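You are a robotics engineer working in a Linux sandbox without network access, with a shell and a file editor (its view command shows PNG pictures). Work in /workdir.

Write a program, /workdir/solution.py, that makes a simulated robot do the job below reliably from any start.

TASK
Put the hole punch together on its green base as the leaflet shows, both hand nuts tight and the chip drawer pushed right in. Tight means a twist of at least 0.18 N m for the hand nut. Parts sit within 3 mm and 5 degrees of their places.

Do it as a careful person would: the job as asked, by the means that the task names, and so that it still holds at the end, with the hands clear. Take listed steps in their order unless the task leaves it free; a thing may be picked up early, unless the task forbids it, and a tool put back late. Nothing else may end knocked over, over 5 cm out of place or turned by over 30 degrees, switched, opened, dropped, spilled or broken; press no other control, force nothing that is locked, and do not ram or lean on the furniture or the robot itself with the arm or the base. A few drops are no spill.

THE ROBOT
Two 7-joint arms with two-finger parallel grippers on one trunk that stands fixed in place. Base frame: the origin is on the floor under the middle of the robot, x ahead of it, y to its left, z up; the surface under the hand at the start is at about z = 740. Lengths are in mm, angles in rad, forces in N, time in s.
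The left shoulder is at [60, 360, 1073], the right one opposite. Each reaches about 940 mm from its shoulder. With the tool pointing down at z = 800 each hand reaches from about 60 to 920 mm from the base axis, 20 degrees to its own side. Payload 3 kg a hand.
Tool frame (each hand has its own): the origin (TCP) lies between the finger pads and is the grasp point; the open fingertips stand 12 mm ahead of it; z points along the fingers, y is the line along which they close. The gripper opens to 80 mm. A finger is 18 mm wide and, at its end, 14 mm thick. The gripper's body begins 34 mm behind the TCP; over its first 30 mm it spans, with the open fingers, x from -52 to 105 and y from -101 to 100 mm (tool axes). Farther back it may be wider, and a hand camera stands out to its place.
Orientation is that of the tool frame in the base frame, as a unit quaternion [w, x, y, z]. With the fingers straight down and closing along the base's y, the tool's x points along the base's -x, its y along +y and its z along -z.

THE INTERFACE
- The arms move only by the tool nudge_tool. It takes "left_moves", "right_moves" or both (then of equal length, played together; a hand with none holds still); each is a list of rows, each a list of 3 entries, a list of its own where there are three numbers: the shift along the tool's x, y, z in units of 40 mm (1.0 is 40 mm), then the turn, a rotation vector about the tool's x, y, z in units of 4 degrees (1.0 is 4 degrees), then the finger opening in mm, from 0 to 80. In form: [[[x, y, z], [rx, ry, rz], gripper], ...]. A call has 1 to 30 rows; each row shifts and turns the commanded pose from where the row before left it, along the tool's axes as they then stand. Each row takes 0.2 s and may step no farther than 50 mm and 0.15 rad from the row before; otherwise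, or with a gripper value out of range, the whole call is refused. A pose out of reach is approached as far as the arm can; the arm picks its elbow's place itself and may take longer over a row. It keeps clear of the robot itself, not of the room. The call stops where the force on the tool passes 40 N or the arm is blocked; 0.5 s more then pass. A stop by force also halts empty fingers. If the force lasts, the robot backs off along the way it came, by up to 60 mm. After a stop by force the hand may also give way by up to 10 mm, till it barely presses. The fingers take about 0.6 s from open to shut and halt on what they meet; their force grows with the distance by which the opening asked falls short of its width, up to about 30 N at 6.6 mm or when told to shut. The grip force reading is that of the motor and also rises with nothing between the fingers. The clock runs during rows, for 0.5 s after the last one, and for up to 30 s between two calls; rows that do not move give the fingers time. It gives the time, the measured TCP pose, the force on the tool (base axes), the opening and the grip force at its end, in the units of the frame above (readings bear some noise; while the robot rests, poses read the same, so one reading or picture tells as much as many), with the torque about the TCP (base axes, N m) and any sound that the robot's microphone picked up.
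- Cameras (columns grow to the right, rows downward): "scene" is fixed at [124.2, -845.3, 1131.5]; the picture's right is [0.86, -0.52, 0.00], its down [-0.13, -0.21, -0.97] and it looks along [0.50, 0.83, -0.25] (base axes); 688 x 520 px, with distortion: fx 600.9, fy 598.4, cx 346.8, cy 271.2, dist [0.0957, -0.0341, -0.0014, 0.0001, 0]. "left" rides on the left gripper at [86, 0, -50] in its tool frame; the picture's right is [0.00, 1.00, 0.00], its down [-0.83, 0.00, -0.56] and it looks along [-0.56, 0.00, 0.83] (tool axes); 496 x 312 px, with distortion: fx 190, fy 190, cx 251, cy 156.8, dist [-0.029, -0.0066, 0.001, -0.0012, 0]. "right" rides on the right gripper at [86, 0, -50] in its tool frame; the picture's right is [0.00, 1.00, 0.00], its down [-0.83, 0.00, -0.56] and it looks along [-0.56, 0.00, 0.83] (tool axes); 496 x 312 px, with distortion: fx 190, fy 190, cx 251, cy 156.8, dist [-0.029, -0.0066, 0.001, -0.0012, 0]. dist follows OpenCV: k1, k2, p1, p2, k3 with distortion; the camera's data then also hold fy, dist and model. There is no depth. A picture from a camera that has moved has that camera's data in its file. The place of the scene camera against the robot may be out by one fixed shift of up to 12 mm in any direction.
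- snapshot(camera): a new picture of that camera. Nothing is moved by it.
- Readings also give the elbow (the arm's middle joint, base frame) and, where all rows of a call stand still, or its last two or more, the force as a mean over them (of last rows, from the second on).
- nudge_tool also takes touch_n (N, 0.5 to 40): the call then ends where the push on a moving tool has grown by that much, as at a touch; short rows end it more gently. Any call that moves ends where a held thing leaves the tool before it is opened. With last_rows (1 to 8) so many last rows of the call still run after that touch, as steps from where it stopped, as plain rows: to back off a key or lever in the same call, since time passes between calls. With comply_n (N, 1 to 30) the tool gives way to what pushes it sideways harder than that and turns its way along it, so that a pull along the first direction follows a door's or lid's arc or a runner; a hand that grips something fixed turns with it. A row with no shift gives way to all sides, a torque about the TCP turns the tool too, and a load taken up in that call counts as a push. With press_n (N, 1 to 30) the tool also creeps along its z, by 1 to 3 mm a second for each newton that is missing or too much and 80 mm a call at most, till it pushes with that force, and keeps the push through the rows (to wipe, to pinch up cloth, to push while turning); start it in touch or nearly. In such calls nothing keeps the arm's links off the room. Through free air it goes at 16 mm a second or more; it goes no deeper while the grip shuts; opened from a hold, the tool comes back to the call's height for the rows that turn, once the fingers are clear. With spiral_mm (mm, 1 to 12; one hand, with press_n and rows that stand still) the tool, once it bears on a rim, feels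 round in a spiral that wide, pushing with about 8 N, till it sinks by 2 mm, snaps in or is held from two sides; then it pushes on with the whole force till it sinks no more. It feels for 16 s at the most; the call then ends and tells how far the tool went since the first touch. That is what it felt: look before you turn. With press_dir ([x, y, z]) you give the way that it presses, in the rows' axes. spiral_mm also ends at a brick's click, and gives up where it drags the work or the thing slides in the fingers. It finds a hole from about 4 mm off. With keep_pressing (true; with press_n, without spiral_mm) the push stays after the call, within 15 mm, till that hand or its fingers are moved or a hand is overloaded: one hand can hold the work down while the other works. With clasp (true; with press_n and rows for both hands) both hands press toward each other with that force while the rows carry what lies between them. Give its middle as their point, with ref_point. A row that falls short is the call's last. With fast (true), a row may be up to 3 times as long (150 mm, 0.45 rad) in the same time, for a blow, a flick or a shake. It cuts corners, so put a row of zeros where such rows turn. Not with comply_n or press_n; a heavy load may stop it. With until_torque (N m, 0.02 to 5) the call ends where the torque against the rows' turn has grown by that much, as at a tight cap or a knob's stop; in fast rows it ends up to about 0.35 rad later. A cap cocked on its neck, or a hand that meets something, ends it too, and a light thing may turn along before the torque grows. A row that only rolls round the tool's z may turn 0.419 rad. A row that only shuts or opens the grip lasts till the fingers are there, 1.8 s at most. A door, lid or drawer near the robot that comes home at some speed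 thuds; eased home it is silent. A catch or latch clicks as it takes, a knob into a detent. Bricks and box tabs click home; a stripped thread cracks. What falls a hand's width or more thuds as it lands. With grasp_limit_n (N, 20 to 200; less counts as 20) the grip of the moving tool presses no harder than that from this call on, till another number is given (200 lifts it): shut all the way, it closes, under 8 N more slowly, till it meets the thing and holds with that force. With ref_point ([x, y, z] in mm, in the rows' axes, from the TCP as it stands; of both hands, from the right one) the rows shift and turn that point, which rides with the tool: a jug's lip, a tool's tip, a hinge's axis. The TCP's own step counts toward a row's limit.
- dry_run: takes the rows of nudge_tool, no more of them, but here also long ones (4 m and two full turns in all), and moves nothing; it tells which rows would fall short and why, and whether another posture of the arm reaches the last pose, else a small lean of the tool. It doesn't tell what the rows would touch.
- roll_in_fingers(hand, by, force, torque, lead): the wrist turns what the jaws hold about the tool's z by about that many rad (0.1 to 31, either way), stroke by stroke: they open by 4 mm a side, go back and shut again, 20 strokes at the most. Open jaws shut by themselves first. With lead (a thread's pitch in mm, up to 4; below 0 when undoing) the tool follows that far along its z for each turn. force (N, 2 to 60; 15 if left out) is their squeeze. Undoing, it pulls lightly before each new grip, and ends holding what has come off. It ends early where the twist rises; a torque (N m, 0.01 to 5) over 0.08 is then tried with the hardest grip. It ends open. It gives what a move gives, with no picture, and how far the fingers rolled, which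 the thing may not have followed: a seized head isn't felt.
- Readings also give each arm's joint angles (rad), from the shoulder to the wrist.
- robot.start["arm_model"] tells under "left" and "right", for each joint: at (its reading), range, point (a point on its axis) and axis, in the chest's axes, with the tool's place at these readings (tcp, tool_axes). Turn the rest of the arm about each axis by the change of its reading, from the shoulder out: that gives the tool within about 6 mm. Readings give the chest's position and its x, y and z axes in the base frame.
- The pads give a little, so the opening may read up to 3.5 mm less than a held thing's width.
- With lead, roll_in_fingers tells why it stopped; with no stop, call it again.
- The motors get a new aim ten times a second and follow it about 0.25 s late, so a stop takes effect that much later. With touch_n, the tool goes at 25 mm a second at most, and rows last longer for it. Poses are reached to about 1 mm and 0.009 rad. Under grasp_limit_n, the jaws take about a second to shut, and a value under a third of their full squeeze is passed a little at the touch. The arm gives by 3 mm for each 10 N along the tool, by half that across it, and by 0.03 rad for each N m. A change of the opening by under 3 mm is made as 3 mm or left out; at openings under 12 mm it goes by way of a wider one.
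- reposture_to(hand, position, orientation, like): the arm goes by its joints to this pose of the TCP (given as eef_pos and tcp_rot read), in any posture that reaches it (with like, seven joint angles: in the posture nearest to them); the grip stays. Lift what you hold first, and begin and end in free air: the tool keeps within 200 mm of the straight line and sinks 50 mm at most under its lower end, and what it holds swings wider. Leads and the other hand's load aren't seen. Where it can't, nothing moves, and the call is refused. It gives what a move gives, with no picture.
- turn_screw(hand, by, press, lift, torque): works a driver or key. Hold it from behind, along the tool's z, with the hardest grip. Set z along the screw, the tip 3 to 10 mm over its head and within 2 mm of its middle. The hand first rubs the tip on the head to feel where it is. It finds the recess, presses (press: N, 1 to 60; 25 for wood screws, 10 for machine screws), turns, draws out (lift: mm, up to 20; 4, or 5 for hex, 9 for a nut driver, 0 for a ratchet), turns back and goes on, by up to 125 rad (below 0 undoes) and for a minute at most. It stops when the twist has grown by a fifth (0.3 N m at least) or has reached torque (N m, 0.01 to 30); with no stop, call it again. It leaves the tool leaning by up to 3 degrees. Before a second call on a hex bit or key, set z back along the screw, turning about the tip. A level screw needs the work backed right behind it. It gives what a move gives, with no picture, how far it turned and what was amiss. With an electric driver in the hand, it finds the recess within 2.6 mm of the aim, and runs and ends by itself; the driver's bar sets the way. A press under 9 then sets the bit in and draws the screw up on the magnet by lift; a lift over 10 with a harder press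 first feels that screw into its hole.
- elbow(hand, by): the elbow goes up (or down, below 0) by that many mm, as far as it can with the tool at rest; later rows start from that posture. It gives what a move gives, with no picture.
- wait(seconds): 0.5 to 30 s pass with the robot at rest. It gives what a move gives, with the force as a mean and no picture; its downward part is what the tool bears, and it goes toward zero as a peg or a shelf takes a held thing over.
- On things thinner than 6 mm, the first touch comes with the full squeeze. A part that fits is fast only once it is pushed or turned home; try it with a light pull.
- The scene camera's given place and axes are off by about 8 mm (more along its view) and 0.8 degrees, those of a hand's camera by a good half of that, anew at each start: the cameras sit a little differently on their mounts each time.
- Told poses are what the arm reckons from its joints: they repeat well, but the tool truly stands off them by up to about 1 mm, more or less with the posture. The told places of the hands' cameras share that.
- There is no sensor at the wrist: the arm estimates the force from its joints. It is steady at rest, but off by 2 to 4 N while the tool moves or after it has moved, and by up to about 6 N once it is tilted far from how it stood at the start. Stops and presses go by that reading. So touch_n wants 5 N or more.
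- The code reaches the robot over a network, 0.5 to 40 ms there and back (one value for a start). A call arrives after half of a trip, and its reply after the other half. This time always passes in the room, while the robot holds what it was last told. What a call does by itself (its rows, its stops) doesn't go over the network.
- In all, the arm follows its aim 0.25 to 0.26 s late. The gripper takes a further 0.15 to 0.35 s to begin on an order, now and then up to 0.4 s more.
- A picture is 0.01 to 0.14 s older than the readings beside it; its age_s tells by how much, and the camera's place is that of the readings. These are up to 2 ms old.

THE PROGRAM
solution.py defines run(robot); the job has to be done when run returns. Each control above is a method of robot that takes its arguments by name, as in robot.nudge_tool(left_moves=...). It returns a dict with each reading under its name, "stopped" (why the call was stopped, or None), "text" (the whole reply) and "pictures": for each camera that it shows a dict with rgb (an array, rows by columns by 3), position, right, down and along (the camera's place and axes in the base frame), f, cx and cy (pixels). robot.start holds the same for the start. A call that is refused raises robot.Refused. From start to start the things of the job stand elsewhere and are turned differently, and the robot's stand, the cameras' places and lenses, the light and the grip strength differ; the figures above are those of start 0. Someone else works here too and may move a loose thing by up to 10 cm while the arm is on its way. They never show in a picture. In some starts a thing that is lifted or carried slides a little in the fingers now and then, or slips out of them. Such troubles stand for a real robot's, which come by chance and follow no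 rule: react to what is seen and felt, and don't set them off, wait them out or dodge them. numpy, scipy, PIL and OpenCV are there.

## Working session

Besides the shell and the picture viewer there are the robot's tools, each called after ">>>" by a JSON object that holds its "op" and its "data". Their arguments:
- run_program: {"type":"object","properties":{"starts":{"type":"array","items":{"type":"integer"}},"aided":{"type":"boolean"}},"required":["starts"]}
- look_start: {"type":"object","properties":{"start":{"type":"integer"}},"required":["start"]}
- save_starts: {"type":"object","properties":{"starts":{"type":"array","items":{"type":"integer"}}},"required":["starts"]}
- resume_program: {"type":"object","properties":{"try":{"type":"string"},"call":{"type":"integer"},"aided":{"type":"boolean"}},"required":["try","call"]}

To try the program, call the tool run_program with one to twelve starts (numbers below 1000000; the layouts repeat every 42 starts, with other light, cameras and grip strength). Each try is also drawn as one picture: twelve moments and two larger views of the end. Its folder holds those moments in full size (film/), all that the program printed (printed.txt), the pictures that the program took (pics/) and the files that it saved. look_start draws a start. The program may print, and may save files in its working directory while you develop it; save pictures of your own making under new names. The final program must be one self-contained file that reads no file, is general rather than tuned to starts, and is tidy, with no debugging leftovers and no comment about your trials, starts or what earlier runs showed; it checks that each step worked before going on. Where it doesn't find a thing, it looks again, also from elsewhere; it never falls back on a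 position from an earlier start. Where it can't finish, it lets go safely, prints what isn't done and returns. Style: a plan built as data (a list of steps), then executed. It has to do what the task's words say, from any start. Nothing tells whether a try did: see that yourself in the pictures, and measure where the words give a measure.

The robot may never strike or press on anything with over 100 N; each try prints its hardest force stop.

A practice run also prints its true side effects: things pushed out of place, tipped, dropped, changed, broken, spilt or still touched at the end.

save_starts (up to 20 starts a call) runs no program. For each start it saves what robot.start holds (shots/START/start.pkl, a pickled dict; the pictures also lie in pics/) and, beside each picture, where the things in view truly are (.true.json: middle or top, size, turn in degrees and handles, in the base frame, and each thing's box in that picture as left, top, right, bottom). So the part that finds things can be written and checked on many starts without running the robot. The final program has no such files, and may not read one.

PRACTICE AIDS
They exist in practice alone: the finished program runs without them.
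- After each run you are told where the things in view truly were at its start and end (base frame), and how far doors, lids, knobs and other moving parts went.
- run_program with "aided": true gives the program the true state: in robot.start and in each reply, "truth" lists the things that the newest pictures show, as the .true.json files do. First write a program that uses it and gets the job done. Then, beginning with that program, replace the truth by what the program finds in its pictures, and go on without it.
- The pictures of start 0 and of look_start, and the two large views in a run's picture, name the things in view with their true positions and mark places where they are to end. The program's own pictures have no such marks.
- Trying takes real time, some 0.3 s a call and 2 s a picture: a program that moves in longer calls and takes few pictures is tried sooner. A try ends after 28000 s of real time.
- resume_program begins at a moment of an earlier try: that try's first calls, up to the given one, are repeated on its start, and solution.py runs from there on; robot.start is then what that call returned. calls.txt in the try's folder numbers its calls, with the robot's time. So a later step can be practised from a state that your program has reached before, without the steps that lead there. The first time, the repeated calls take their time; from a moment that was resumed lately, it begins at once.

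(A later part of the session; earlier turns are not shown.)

```bash
cd /workdir; echo 179; grep -A22 "STEP start the chip" runs/048_start179/notes.txt | grep -v "refit pin" | cut -c1-170; echo 180; grep -A16 "STEP set the guide" runs/048_start180/notes.txt | grep -vE "refit (pin|spring|hand)"| cut -c1-170; echo 174; grep -hE "LOST|get rid|insert|feel|travel False|no longer|look_for|SOUND|pushed" runs/048_start174/notes.txt | awk '!/insert/ || ($3+2.5<$5)' | cut -c1-170; echo 214;  grep -E "found pin|MOVE pin" runs/048_start214/notes.txt | cut -c1-170 | head -30
```

```text
179
544 STEP start the chip drawer in its slot
544 look_around [ 786.9 -349.3  748. ]
551   refit chip drawer 0.52 [ 786.7 -348.9  747.8] [-0.2  0.4 -0.1] tilt 0
551 look_around [ 786.7 -348.9  747.8]
557   sits chip drawer 0.00 [577.9  49.6 750.1] [0. 0. 0.] tilt 0
557   stuck chip drawer 0.00 [577.9  49.6 750.1] tilt 0
557   found chip drawer 1 (0, 8) (array([ 787., -349.,  748.]), 0.55)
557   found chip drawer 1 (28, 34, 57)
557 look_for chip drawer
588   refit chip drawer 0.45 [ 787.  -349.4  748. ] [ 0.1 -0.6  0.1] tilt 0
588   sits chip drawer 0.00 [577.9  49.7 750.1] [-0.   0.1 -0. ] tilt 0
588   stuck chip drawer 0.00 [577.9  49.6 750.1] tilt 0
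588   found chip drawer 1 (0, 8)
588   found chip drawer 1 (28, 34, 57)
588 look_for chip drawer
595 reposture right [ 0.3  0.7  0.6  1.7 -0.5  1.  -0.4] [ 0.9  0.6 -0.2  1.7 -0.4  0.6 -1.9]
605 reposture right [ 0.8 -0.1 -0.7  2.6 -0.   1.   0.2] [0.1 0.3 0.  2.  0.2 0.9 1. ]
624   refit chip drawer 0.48 [ 787.2 -349.7  747.9] [ 0.2 -0.3 -0. ] tilt 0
624   sits chip drawer 0.00 [577.9  49.7 749.9] [-0.1  0.1 -0.2] tilt 0
624   stuck chip drawer 0.00 [577.9  49.6 750.1] tilt 0
624   found chip drawer 1 (0, 8)
624   found chip drawer 1 (28, 34, 57)
624 look_for chip drawer
180
136 STEP set the guide block on the spacers
136 MOVE guide block fit left [792.3 278.  782.1] -> [680.1   0.1 779. ] w 44 56.0 56.0 cost 0 1 0
141   refit guide block 0.00 [793.2 279.2 783. ] [0.9 1.2 0.9] tilt 0
141 look_around [792.3 278.  782.1]
148   sits guide block 0.00 [680.2   0.2 813.2] [ 0.1  0.1 -0.8] tilt 1
148   stuck guide block 0.00 [680.1   0.1 814. ] tilt 0
148   found guide block 1 (0, 8) (array([848., 305., 779.]), 0.34)
148 look_around [848.4 304.8 779. ]
154   refit guide block 0.33 [848.5 305.  779.4] [0.1 0.2 0.4] tilt 12
154 look_around [848.5 305.  779.4]
160   sits guide block 0.00 [680.6   0.1 812.8] [ 0.5 -0.  -1.2] tilt 2
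160   stuck guide block 0.00 [680.1   0.1 814. ] tilt 0
160   found guide block 1 (0, 8) (array([848., 305., 779.]), 0.31)
160 look_around [848.1 304.7 779.3]
166   sits guide block 0.00 [680.    0.2 813.9] [-0.1  0.1 -0.1] tilt 0
166   stuck guide block 0.00 [680.1   0.1 814. ] tilt 0
166   found guide block 1 (0, 8) (array([848., 305., 779.]), 0.32)
174
139 LOST guide block [580.5  50.  809.4] 0.0 stopped in row 10 (left hand): the held thing left the tool; the commanded pose 
139   insert 29.5 of 35.0 [  0.8   0.6 -29.5] [1.8 0.4 2.7]  the held thing left the tool; the commanded pose is now the
159   insert 5.5 of 10.0 [ 0.  -0.5 -5.5] [ 0.2  1.  -1.4]  the force on the tool changed by as much as was asked; the 
160   feel 8.3 [-0.5 -0.3 -9.5] [ 1.4  2.1 -1.1]  it sank and bears again, or is held from two sides; the com
324   insert 0.0 of 8.0 [ 0.  -0.1  0. ] [0.2 0.1 1.3] the force on the tool changed by as much as was asked; the c
325 get rid
445   insert 5.0 of 38.0 [ 0.4  0.5 -5. ] [ 0.8  2.9 -0.4]  the force on the tool changed by as much as was asked; the 
446 get rid
470   insert 31.3 of 38.0 [  1.1   0.9 -31.3] [0.7 1.8 1.6] : the force on the tool changed by as much as was asked; the
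471   feel 42.3 [ -3.4  -2.6 -43.5] [1.  2.7 1.1]  it sank and bears again, or is held from two sides; the com
522   insert 13.3 of 38.0 [  0.2   0.1 -13.3] [-0.1  1.7 -0.2]  the force on the tool changed by as much as was asked; the 
523 get rid
550   insert 31.1 of 38.0 [  1.4  -0.1 -31.1] [ 1.4  2.1 -0.2] : the force on the tool changed by as much as was asked; the
551   feel 45.8 [ -3.   -1.5 -47. ] [4.2 1.7 7.1] 
596   pushed -0.057583661408299035 [-8.6 -1.2  1.7] 
214
34   found pin 4 (0, 8) (array([ 486., -158.,  745.]), 0.34) (array([ 513., -263.,  745.]), 0.34) (array([ 870., -367.,  745.]), 0.27) (array([915., 142., 745.]), 0.07)
91 MOVE pin fit right [ 512.9 -262.9  745.3] -> [501.2 -13.  742.7] w 14 26.0 26.0 cost 0 0 0
350 MOVE pin fit left [479.9 -26.8 745.3] -> [720.  -66.1 779. ] w 14 26.0 26.0 cost 1 1 1
374 MOVE pin fit left [531.9  25.6 745.3] -> [720.  -66.1 779. ] w 14 26.0 26.0 cost 1 0 1
393 MOVE pin fit right [ 486.  -158.3  745.3] -> [720.  -34.1 779. ] w 14 26.0 26.0 cost 1 1 1
410 MOVE pin fit right [ 869.5 -366.8  745.3] -> [720.  -98.1 779. ] w 14 26.0 26.0 cost 1 0 1
458   found pin 1 (0, 8) (array([911., 110., 761.]), 0.09)
458   found pin 1 (28, 34, 57) (array([694.,  47., 768.]), 0.08)
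490   found pin 1 (0, 8) (array([724., 466., 753.]), 0.08)
490 MOVE pin lift left [723.7 466.1 753.3] -> [492.7  -4.  742.7] w 50 62.0 62.0 cost 3 0 0
503   found pin 1 (0, 8) (array([749., 610., 745.]), 0.13)
503 MOVE pin fit left [749.2 609.9 745.3] -> [719.9  -2.1 779. ] w 14 26.0 26.0 cost 3 1 1
515   found pin 1 (0, 8) (array([749., 627., 745.]), 0.17)
515 MOVE pin fit left [748.8 626.9 745.3] -> [719.9  -2.1 779. ] w 14 26.0 26.0 cost 1 0 1
526   found pin 1 (0, 8) (array([659., 560., 745.]), 0.17)
526 MOVE pin fit left [659.5 560.4 745.3] -> [719.9  -2.1 779. ] w 14 26.0 26.0 cost 1 0 1
537   found pin 1 (0, 8) (array([660., 625., 745.]), 0.22)
537 MOVE pin fit left [660.5 625.1 745.3] -> [719.9  -2.1 779. ] w 14 26.0 26.0 cost 1 0 1
548   found pin 1 (0, 8) (array([750., 627., 745.]), 0.15)
548   found pin 1 (28, 34, 57)
584   found pin 1 (0, 8) (array([911., 109., 760.]), 0.08)
584   found pin 1 (28, 34, 57) (array([694.,  47., 769.]), 0.07)
616   found pin 1 (0, 8) (array([916., 141., 745.]), 0.06)
616   found pin 1 (28, 34, 57) (array([690.,  30., 794.]), 0.07)
648   found pin 1 (0, 8) (array([907., 119., 770.]), 0.07)
648 MOVE pin fit left [750.4 626.7 745.3] -> [719.9  -2.1 779. ] w 14 26.0 26.0 cost 1 4 1
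671   found pin 1 (0, 8) (array([909., 131., 760.]), 0.13)
677   found pin 1 (0, 8) (array([909., 134., 759.]), 0.11)
677   found pin 1 (28, 34, 57) (array([751.,   4., 799.]), 0.08)
717   found pin 1 (0, 8) (array([916., 142., 745.]), 0.06)
```

```bash
cd /workdir && ls && wc -l src/*.py && cat build.sh
```

```text
_sol.py
ba.py
ba0.pkl
ba1.pkl
ba2.py
bias.py
build.sh
c1.py
cal.pkl
cal2.pkl
cal3.pkl
cal4.pkl
cal7.pkl
cal7.py
col.py
colours.pkl
crop.py
det.out
det.pkl
det.py
det.txt
det2.out
det2.py
det3.py
dev.py
dims.py
e1.py
e10.py
e11.py
e12.py
e13.py
e14.py
e2.py
e3.py
e4.py
e5.py
e6.py
e7.py
e8.py
e9.py
ed.py
gl.py
look.py
mont.py
nt.sh
orth.py
pics
pl.py
pl.txt
pl2.py
rec.py
runs
rv.py
scenes
shots
solution.py
src
src_bak10
src_bak11
src_bak12
src_bak5
src_bak6
src_bak8
src_bak9
st1.py
start0
stuck.py
t.py
t1.py
t10.py
t11.py
t12.py
t13.py
t14.py
t15.py
t16.py
t17.py
t18.py
t19.py
t2.py
t3.py
t4.py
t5.py
t6.py
t7.py
t8.py
t9.py
truth.pkl
truth.py
v
vis.py
wall.py
x1.py
x2.py
x3.py
x4.py
x5.py
x6.py
x7.py
xlib.py
    21 src/00_head.py
    60 src/10_geometry.py
   189 src/15_solids.py
    95 src/20_arm.py
   137 src/30_camera.py
    94 src/35_hand.py
   139 src/40_fit.py
   211 src/45_find.py
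    71 src/50_room.py
   254 src/55_plan.py
   183 src/60_steps.py
   221 src/70_motion.py
   310 src/80_job.py
  1985 total
cd /workdir
if [ "$1" = final ]; then cat src/*.py | grep -v '  #D$' > solution.py; else cat src/*.py rec.py > solution.py; fi
if [ -f "$1" ]; then echo "_STATE='$(base64 -w0 $1)'" >> solution.py; fi
if [ -f "$2" ]; then cat $2 >> solution.py; fi
python -c "import ast;ast.parse(open('/workdir/solution.py').read())"; wc -l solution.py
```

```bash
cd /workdir && cat src/55_plan.py
```

```text
# ---------------------------------------------------------------- ways to take and give

@dataclass
class Grip:
    """A family of ways to hold a part that lies with a certain tilt.

    The pads' lowest corner reaches past the anchor by the bite. In each list the first is the best.
    Its use is to "fit" the part, to "lift" it to a better place only, or to "drag" it a little way.
    """
    kind: Kind
    tilt: float
    use: str
    anchors: list
    width: float
    bites: tuple
    yaws: tuple
    pitches: tuple = (0, 15, -15, 30, -30)
    leans: tuple = (0,)
    cost: float = 0.0


def either(*values):
    """Each of the values with either sign."""
    return list(dict.fromkeys(sign * value for value in values for sign in (1, -1)))


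def askew(yaws, *angles):
    return [yaw + angle for angle in either(*angles) for yaw in yaws]


ALONG, ACROSS = (90, 270), (0, 180)
GRIPS = [
    Grip(DIE, 0, "fit", [(x, 0, 6) for x in either(0, 10, 20)], 44, (9, 4.7), ACROSS),
    Grip(DIE, 0, "drag", [(x, 0, 6) for x in either(40, 70, 80)], 44, (9, 4.7), ACROSS, either(0, 15)),
    Grip(DIE, 0, "lift", [(x, 0, 6) for x in either(0, 20)], 45, (7, 5), ACROSS, either(0, 15), either(6, 12, 22), cost=4),
    Grip(DIE, 0, "drag", [(x, 0, 6) for x in either(40, 78)], 45, (7, 5), ACROSS, (0,), either(6, 12, 22), cost=4),
    Grip(SPACER, 0, "fit", [(0, 0, 5)], 20, (8, 3.9), (90,)),
    Grip(GUIDE, 0, "fit", [(0, 0, 18)], 44, (5.8,), ACROSS, (0,)),
    Grip(GUIDE, 0, "drag", [(x, 0, 18) for x in either(75)], 44, (5.8,), ACROSS, (0,)),
    Grip(NUT, 0, "fit", [(0, 0, 16)], 30, (10, 6, 3.5), (90,)),
    Grip(NUT, 90, "fit", [(0, 0, 17)], 30, (10,), (270,), (45, 37, 53), cost=2),
    Grip(NUT, 90, "lift", [(0, 0, 8)], 30, (10, 6), (270,), (45, 35, 15, 0)),
    Grip(NUT, 90, "lift", [(0, 0, 8)], 17, (4, -4), (0,), cost=2),
    Grip(NUT, 180, "lift", [(0, 0, 0)], 30, (14, 11), (90,), either(45, 53)),
    Grip(SPRING, 0, "fit", [(0, 0, 26)], 12, (12, 7), (90,)),
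    Grip(SPRING, 0, "lift", [(0, y, 26) for y in either(5, 7.5)], 12, (14, 7), (90,), cost=1),
    Grip(SPRING, 90, "fit", [(0, 0, 21)], 12, (4.3, 3), (270,), (35, 42, 28, 50)),
    Grip(SPRING, 90, "lift", [(0, 0, z) for z in (13, 21, 5, 27, -1, 30, -4)], 12, (4.3, 3), (270,), either(0, 15, 30, 45)),
    Grip(SPRING, 90, "lift", [(x, 0, 13) for x in either(0, 5, 8, 11)], 26, (4.3,), (0,), either(0, 15, 28), cost=1),
    Grip(SPRING, 90, "lift", [(x, 0, 13) for x in either(0, 8, 11)], 28, (4.3,), either(12), either(0, 15, 28), cost=3),
    Grip(SPRING, 90, "lift", [(0, 0, z) for z in (13, 19, 7)], 24, (4.3,), askew((270,), 22, 45), either(0, 15, 30), cost=4),
    Grip(PIN, 0, "fit", [(0, 0, 49)], 14, (12, 7), (90,), cost=10),
    Grip(PIN, 0, "lift", [(0, 0, 44.5)], 14, (9, 6), (90,), either(45, 55)),
    Grip(PIN, 90, "fit", [(0, 0, 44.5)], 14, (5.5, 4), ALONG, (35, 42, 28, 50, 21)),
    Grip(PIN, 90, "lift", [(0, 0, z) for z in (44.5, 40, 50)], 14, (5.5, 4, 2), ALONG),
    Grip(PIN, 90, "lift", [(0, 0, z) for z in (27, 20, 12)], 6, (3.6, 2.3, 1.2), ALONG, cost=1),
    Grip(PIN, 90, "lift", [(0, 0, 44.5)], 17, (5.5, 4), askew(ALONG, 18, 36), either(0, 15, 30), cost=2),
    Grip(PIN, 90, "lift", [(x, 0, 24.5) for x in either(0, 4)], 50, (4.2, 3), ACROSS, either(0, 15), cost=3),
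    Grip(PIN, 90, "lift", [(x, 0, 24.5) for x in either(0, 3)], 51, (4.2, 3), askew(ACROSS, 9, 18), either(0, 15), cost=4),
    Grip(PIN, 90, "lift", [(x, 7, 44.5) for x in either(0, 4, 7, 10)], 9, (4, 7, 10), ACROSS, either(0, 14, 28), cost=3),
    Grip(PIN, 90, "lift", [(x, 7, 44.5) for x in either(4, 7, 10)], 11, (4, 7, 10), askew(ACROSS, 10), either(0, 14, 28), cost=5),
    Grip(PIN, 180, "lift", [(0, 0, 44.5)], 14, (3.5,), (90,), either(42)),
    Grip(BAR, 0, "fit", [(0, 0, 38)], 35, (20, 14), range(0, 360, 30)),
    Grip(DRAWER, 0, "fit", [(0, -33, 16), (0, -37, 16)], 24, (13.5,), ALONG),
    Grip(DRAWER, 0, "drag", [(0, -33, 16), (0, -41, 16)], 24, (9, 5), ALONG),
]
TURNS = np.array([spin(Z, yaw) for yaw in range(0, 360, 15)])
PLAYS = {6.0: 0.0, 4.0: 0.8, 2.5: 2.5}
PLAYS_TO_LET_GO = {**PLAYS, 1.4: 3.5}
ROOM_COSTS = np.array([np.inf, 7, 3, 1, 0, 0])


@dataclass
class Hold:
    """Where the tool is in the frame of the part."""
    tool: np.ndarray
    width: float
    cost: float
    use: str


@dataclass
class Stance:
    """A hand at one end of a transfer; 'choice' tells which of the offered poses it is."""
    hand: Hand
    tool: np.ndarray
    joints: np.ndarray
    opening: float
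    cost: float
    choice: int


@dataclass
class Transfer:
    thing: Thing
    hold: Hold
    take: Stance
    give: Stance
    goal: np.ndarray


def squared(thing, nearly=1.5):
    """The thing stood straight if it nearly is; a lying round thing is rolled until its x is level."""
    axis, pose = thing.pose[:3, 2], thing.pose
    if thing.tilt < (5 if thing.kind.round else nearly):
        pose = nudged(pose, np.r_[0, 0, 0, turn_vector(swing(axis, Z))], thing.kind.middle)
    elif thing.kind.round and 45 < thing.tilt < 135:
        across = unit(np.cross(Z, axis))
        pose = pose_of(pose[:3, 3], [across, np.cross(axis, across), axis])
    return Thing(thing.kind, pose, thing.support)


def rolls_of(thing):
    """The poses that are all the same to a round thing that stands, or to one that lies and has like ends."""
    if thing.kind.round and not 45 < thing.tilt < 135:
        return thing.pose @ TURNS
    ends = [thing.pose, thing.pose @ shift(*2 * thing.kind.middle) @ spin(Y, 180)]
    return np.array(ends[:2 if thing.kind is SPRING else 1])


def between_pads(points, width):
    """Whether these points in the tool's frame give both pads enough to bear on."""
    across = points[(np.abs(points[:, 0]) < 8) & (points[:, 2] < 11), 1]
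    return len(across) > 3 and min(across.max(), -across.min()) > 0.3 * width - 1


@functools.cache
def holds(kind, lie, uses):
    """The holds for these uses on a part that lies with that tilt, the cheapest first."""
    tilt = 90 * round(lie / 90)
    upward = spin(X, -lie if tilt == 90 else tilt)
    own, found = Solids([(np.eye(4), kind.solids)]), []
    for grip in (grip for grip in GRIPS if grip.kind is kind and grip.tilt == tilt and grip.use in uses):
        for anchor, bite, yaw, pitch, lean in itertools.product(grip.anchors, grip.bites, grip.yaws, grip.pitches, grip.leans):
            corner = 12 * np.cos(np.radians(pitch)) + 9.5 * abs(np.sin(np.radians(pitch)))
            tool = shift(*anchor) @ upward @ spin(Z, yaw) @ spin(X, lean) @ shift(z=corner - bite) @ spin(Y, pitch) @ DOWN
            cost = grip.anchors.index(anchor) / 2 + 2 * grip.bites.index(bite) + abs(pitch - grip.pitches[0]) / 12
            if (grip.use != "lift" or between_pads(apply(inverse(tool), kind.points), grip.width)) \
                    and own.gaps(apply(tool, fingers(grip.width + 6))).min() > 0.4:
                found.append(Hold(tool, grip.width, grip.cost + cost, grip.use))
    return sorted(found, key=lambda hold: hold.cost)


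def stances(hands, tools, width, relief, plays=PLAYS):
    """For each hand that can stand at one of these poses: its best stance. Where it has missed before costs more."""
    choices = np.flatnonzero(tools[:, 2, 2] < -0.42)
    room = np.full(len(choices), len(MARGINS))
    for points in (fingers(width), BODY):
        room = np.minimum(room, relief.room(spread_over(tools[choices], points)))
        choices, room = choices[room > 0], room[room > 0]
    costs = np.array([cost + ROOM_COSTS[np.minimum(room, relief.room(spread_over(tools[choices], fingers(width + 2 * play))))]
                      for play, cost in plays.items()])
    usable = np.isfinite(costs.min(axis=0))
    choices, costs, best = choices[usable], costs[:, usable], {}
    for hand in hands if len(choices) else ():
        joints, slack = hand.arm.postures(tools[choices])
        arms = forearms(hand.arm, joints)
        across = -np.sign(hand.arm.shoulder[1]) * arms[:, :len(BALL), 1].mean(axis=1)
        totals = costs.min(axis=0) + 9 * (0.5 - slack).clip(0) + (across / 100).clip(0) + 0.3 * np.abs(joints[:, 4])
        for miss in hand.misses:
            totals += 4 * (np.abs(tools[choices] - miss) < [0.4, 0.4, 0.4, 12]).all(axis=(1, 2))
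        totals[(slack < 0.08) | (across > 260) | (relief.room(arms) < len(MARGINS) - 1)] = np.inf
        i = totals.argmin()
        if np.isfinite(totals[i]):
            opening = width + 2 * list(plays)[costs[:, i].argmin()]
            best[hand] = Stance(hand, tools[choices[i]], joints[i], opening, totals[i], choices[i])
    return best


def letting_go(goals, kind, hold, height=0.0):
    """The tool's poses for leaving a part at these goals: high enough to keep the fingers off the ground."""
    tools = goals @ hold.tool
    ground = spread_over(goals, kind.points)[..., 2].min(axis=1)
    lowest = spread_over(tools, fingers(hold.width)[fingers(0)[:, 2] > 11])[..., 2].min(axis=1)
    tools[:, 2, 3] += np.maximum(height, ground + 1.2 - lowest)
    return tools


def transfer(hands, thing, goals, relief, uses, height=0.0):
    """The cheapest way to take the thing to one of the goals, if there is any."""
    thing, best = squared(thing), None
    poses = rolls_of(thing)
    for hold in holds(thing.kind, round(thing.tilt), uses):
        if hold.cost + 0.7 > cost_of(best):
            break
        takes = stances(hands, poses @ hold.tool, hold.width, relief)
        if not takes:
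            continue
        gives = stances(takes, letting_go(goals, thing.kind, hold, height), hold.width, relief, PLAYS_TO_LET_GO)
        ways = [Transfer(Thing(thing.kind, poses[takes[hand].choice]), hold, takes[hand], give, goals[give.choice])
                for hand, give in gives.items()]
        best = min([best, *ways], key=cost_of)
    return best


def cost_of(way):
    return way.hold.cost + way.take.cost + way.give.cost if way else 99.0


def free_places(kind, tilt, base, relief):
    """Resting poses on bare table in front of the base and beside it, the most open and handy first."""
    rest = resting(kind, tilt, 0)
    rests = rest[None] if kind.round and not tilt else TURNS[::2] @ rest
    spots = apply(base.pose, np.mgrid[-300:301:25, -250:1:25, 0:1].reshape(3, -1).T)[:, :2]
    places = np.concatenate([shift(*spot) @ rests for spot in spots])
    clearings = relief.clearings(spread_over(places, kind.core[:60]))
    merits = np.minimum(clearings, 55) - 0.15 * np.linalg.norm(places[:, :2, 3] - [480, 0], axis=1)
    order = np.argsort(-merits)
    return places[order[clearings[order] > 20]]


def lift_aside(hands, thing, tilt, base, relief, onward):
    """A transfer to a free place, and its cost together with that of going onward from there.

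    The hand cannot quite stand a lying thing up on the table, so it leaves it to tip the last bit by itself.
    """
    places = free_places(thing.kind, tilt, base, relief)
    best, upright = (np.inf, None), thing.kind.round and not tilt
    radius = thing.kind.solids[0].half[0]
    tip = 0.45 * bearing([thing.kind.middle[2], radius]) if thing.tilt > 45 else 0
    turns = TURNS @ shift(y=-radius) @ spin(X, tip) @ shift(y=radius)
    for _ in range(6):
        way = len(places) and transfer(hands, thing, places[0] @ turns if upright else places[:30], relief, ("fit", "lift"))
        if not way:
            break
        later = onward(Thing(thing.kind, way.goal))
        best = min(best, (cost_of(way) + later, way), key=lambda pair: pair[0])
        if later < 3.5:
            break
        turned = np.linalg.norm(turn_vector(places @ inverse(way.goal)), axis=1) > 40
        places = places[(np.linalg.norm(places[:, :3, 3] - way.goal[:3, 3], axis=1) > 90) | turned & (not upright)]
    return best


def steady(kind, pose, relief):
    """Whether a flat thing would lie level there: what bears it reaches past its middle on all sides."""
    heights = relief.shortfall(apply(pose, kind.points)[:, None] * [1, 1, 0])[:, 0]
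    borne = (kind.points - kind.middle)[heights > heights.max() - 0.5, :2]
    return max(borne.min(axis=0)) < -1.5 and min(borne.max(axis=0)) > 1.5


def drag_aside(hands, thing, relief, onward):
    """A short level shift of the thing, and its cost together with that of going onward from there."""
    best, turn = (np.inf, None), spin(Z, bearing(thing.pose[:3, 0]))
    for step in apply(turn, [way * Y for way in either(24, 45, 65)] + [way * X for way in either(36, 56)]):
        passed = np.array([shift(*step * share) @ thing.pose for share in (0.3, 0.65, 1)])
        if relief.room(spread_over(passed, thing.kind.points) + 3 * Z).min() > 0 and steady(thing.kind, passed[-1], relief):
            way = transfer(hands, thing, passed[-1:], relief, ("drag",))
            if way:
                later = onward(squared(Thing(thing.kind, way.goal), 30))
                best = min(best, (cost_of(way) + later + 3, way), key=lambda pair: pair[0])
    return best
```

```bash
cd /workdir && cat src/60_steps.py
```

```text
# ---------------------------------------------------------------- the leaflet

@dataclass
class Step:
    """One step of the plan. Seats are places in the frame of the base.

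    A part comes in along 'way', lined up with the part 'on'. It first meets that part 'mouth' short of its
    seat, where it must be within 'play' of its line. The rim of its tightest hole lies 'rim' beyond the mouth.
    It gets so many tries for each grip and is pushed with 'force' (N) at most. The hand needs room to let go
    'drop' short of the seat, and goes on by 'reserve' in case the part lies deeper in the fingers than it seems.
    It is lined up 'by_sight' where that is the surer way, and counts as seated 'within' so much, in all and in height.
    Its 'mishaps' are the ways in which it may get stuck at its seat.
    """
    words: str
    action: str
    kind: Kind = None
    seats: tuple = ()
    on: Kind = BASE
    mouth: float = 0.0
    rim: float = 0.0
    drop: float = 0.0
    reserve: float = 0.0
    play: float = 0.6
    way: tuple = (0, 0, -1)
    tries: int = 2
    force: float = 8.0
    by_sight: bool = True
    within: tuple = (2.8, 1.9)
    mishaps: tuple = ()


SUNK_UPSIDE_DOWN = shift(z=9) @ spin(X, 180)
ON_THE_RIM = shift(z=14)
LEANING_ON_ITS_SPRING = shift(z=46.5) @ TURNS @ spin(X, 50) @ shift(z=-44.5)
PLAN = [
    Step("find the base and the parts", "survey"),
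    Step("lay the die plate over the studs", "fit", DIE, [(0, 0, 28)], mouth=42),
    Step("drop a spacer on each stud", "fit", SPACER, [(x, y, 34) for x, y in STUDS], mouth=36),
    Step("move parts away that the punch would shut in", "make_room"),
    Step("set the guide block on the spacers", "fit", GUIDE, [(0, 0, 39)], mouth=31),
    Step("start a hand nut on each stud", "fit", NUT, [(x, y, 64) for x, y in STUDS], mouth=6,
         mishaps=(SUNK_UPSIDE_DOWN,)),
    Step("turn both hand nuts tight", "tighten", NUT, [(x, y, 57) for x, y in STUDS]),
    Step("stand a spring in each counterbore", "fit", SPRING, [(x, y, 53) for x, y in ROW], GUIDE, mouth=4, tries=1),
    Step("put a pin through each spring", "fit", PIN, [(x, y, 39) for x, y in ROW], GUIDE, mouth=40,
         rim=26, drop=10, reserve=4, tries=1, by_sight=False, mishaps=(ON_THE_RIM, *LEANING_ON_ITS_SPRING)),
    Step("slip the press bar over the posts", "fit", BAR, [(0, -10, 88)], GUIDE, mouth=21),
    Step("start the chip drawer in its slot", "fit", DRAWER, [(0, -52, 2.1)],
         mouth=40, play=0.8, way=(0, 1, 0), tries=1, force=14, by_sight=False, within=(8, 4)),
    Step("push the chip drawer right in", "push_home", DRAWER, [(0, -22, 2)]),
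]
FITTING = {step.kind: step for step in PLAN if step.action == "fit"}
STOCK = {BOARD: 1, DIE: 1, GUIDE: 1, REST: 1, BAR: 1, DRAWER: 1, NUT: 2, SPACER: 2, SPRING: 4, PIN: 4}


def kinds_before(kind):
    return list(itertools.takewhile(lambda other: other is not kind, FITTING))


class Unfinished(Exception):
    """The job cannot go on."""


class Bench:
    """What stands on the table, and the choice of the next thing to move."""

    def __init__(self, hands):
        self.hands, self.base = hands, None
        self.things, self.seated = [], []

    def loose(self, *kinds):
        return [thing for thing in self.things if thing.kind in (kinds or FITTING) and thing not in self.seated]

    def without(self, *things):
        return [thing for thing in self.things if thing not in things]

    def replace(self, old, new):
        self.things = self.without(old) + ([new] if new else [])
        self.seated = [thing for thing in self.seated if thing is not old]

    def enter_seated(self, old, kind, seat):
        self.replace(old, Thing(kind, seat))
        self.seated.append(self.things[-1])

    def doubted(self, thing):
        """Whether the hands have missed a loose thing so often that it may be something else."""
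        misses = [miss for hand in self.hands for miss in hand.misses if np.linalg.norm(miss[:3, 3] - thing.middle) < 35]
        return len(misses) > 1 and thing in self.loose()

    def seats(self, step):
        return [self.base.pose @ shift(*seat) for seat in step.seats]

    def free_seats(self, step):
        taken = [thing.pose for thing in self.seated if thing.kind is step.kind]
        return [seat for seat in self.seats(step) if all(abs((inverse(seat) @ pose)[0, 3]) > 10 for pose in taken)]

    def fitting(self, thing, relief):
        """The best way to put the thing straight into a free seat. Inner seats go first, for their room."""
        step = FITTING[thing.kind]
        seats = self.free_seats(step) or self.seats(step)
        innermost = min(distance(seat, self.base.pose) for seat in seats)
        goals = [rolls_of(Thing(step.kind, seat)) for seat in seats if distance(seat, self.base.pose) < innermost + 1]
        return transfer(self.hands, thing, np.concatenate(goals), relief, ("fit",), step.drop)

    def at_its_turn(self, thing):
        """The relief as it will be when the thing is to be fitted."""
        earlier = kinds_before(thing.kind)
        built = [Thing(kind, seat) for kind in earlier for seat in self.free_seats(FITTING[kind])]
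        return Relief(self.without(*self.loose(*earlier, thing.kind)) + built)

    def moving_aside(self, thing, others, freeing=None):
        """The best way to bring the thing to a place from which it can be fitted, and the cost of it all.

        With 'freeing' it must also leave room to take that other thing. A thing left lying may yet be stood up.
        """
        relief, later = Relief(others), self.at_its_turn(thing)

        def onward(moved):
            rest = [other for other in others if other is not freeing] + [moved]
            cost = min(cost_of(self.fitting(moved, later)), 40 if moved.tilt > 45 else 99)
            return cost + (self.effort(freeing, rest) if freeing else 0)

        options = [(np.inf, None) if thing.kind.round else drag_aside(self.hands, thing, relief, onward)]
        for tilt in [tilt for tilt in thing.kind.lies if tilt == thing.kind.lies[0] or tilt == 90]:
            options.append(lift_aside(self.hands, thing, tilt, self.base, relief, onward))
            if options[-1][0] < 25:
                break
        return min(options, key=lambda pair: pair[0])

    def effort(self, thing, others):
        """The cost of the easiest way to take the thing from among the others."""
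        thing, relief, best = squared(thing), Relief(others), 99.0
        for hold in holds(thing.kind, round(thing.tilt), ("fit", "lift")):
            if hold.cost + 1 < best:
                takes = stances(self.hands, rolls_of(thing) @ hold.tool, hold.width, relief)
                best = min([best, *(hold.cost + take.cost for take in takes.values())])
        return best

    def next_move(self, step):
        """What to move next for this step. Parts that have fallen on the punch go first."""
        strays = [thing for thing in self.loose() if not self.doubted(thing)
                  and (np.abs(apply(inverse(self.base.pose), thing.middle)[:2]) < BASE.solids[0].half[:2]).all()]
        clearing = strays and (self.best_move(strays, step) or self.opening_move(strays[0]))
        return clearing or self.best_move(self.loose(step.kind), step)

    def uncovered(self, kind):
        """The seated things of a kind that have no pin or bar on them."""
        bars = [bar for bar in self.things if bar.kind is BAR and bar.middle[2] > TABLE + 85]
        pins = [pin for pin in self.seated if pin.kind is PIN]
        return [thing for thing in self.seated if thing.kind is kind and not bars
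                and not any(5 < distance(pin.pose, thing.pose) < 20 for pin in pins)]

    def opening_move(self, stray):
        """Takes the nearest pin or spring out again, if the row keeps the hands from a part that has fallen there."""
        tops, row = self.uncovered(PIN) + self.uncovered(SPRING), [t for t in self.seated if t.kind in (PIN, SPRING)]
        if not tops or stray.support < LEAST_SUPPORT or self.effort(stray, self.without(stray, *row)) == 99:
            return None
        top = min(tops, key=lambda top: np.linalg.norm((top.middle - stray.middle)[:2]))
        way = self.moving_aside(top, self.without(top))[1]
        return way and (top, way, False)

    def best_move(self, parts, step):
        """One of these parts, or one that is in its way; how to move it; and whether that fits it."""
        ways = [part.kind is step.kind and self.fitting(part, Relief(self.without(part))) for part in parts]
        options = [(cost_of(way), part, way, True) for part, way in zip(parts, ways)]
        for part in parts if min(map(cost_of, ways)) > 8 else ():
            cost, way = self.moving_aside(part, self.without(part))
            options.append((cost + 3, part, way, False))
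            hard = min(option[0] for option in options) > 12 and self.effort(part, self.without(part))
            for other in neighbours(part, self.loose()) if hard else ():
                if self.effort(part, self.without(part, other)) < hard - 5:
                    cost, way = self.moving_aside(other, self.without(other), freeing=part)
                    options.append((cost + 6, other, way, False))
        cost, *best = min(options, key=lambda option: option[0])
        return best if cost < 99 else None

    def early_move(self, part):
        """A way to move the part aside now, if it would be hard to take once the punch has grown."""
        later = cost_of(self.fitting(part, self.at_its_turn(part)))
        cost, way = self.moving_aside(part, self.without(part)) if later > 6 else (0, None)
        return way if cost + 3 < later else None
```

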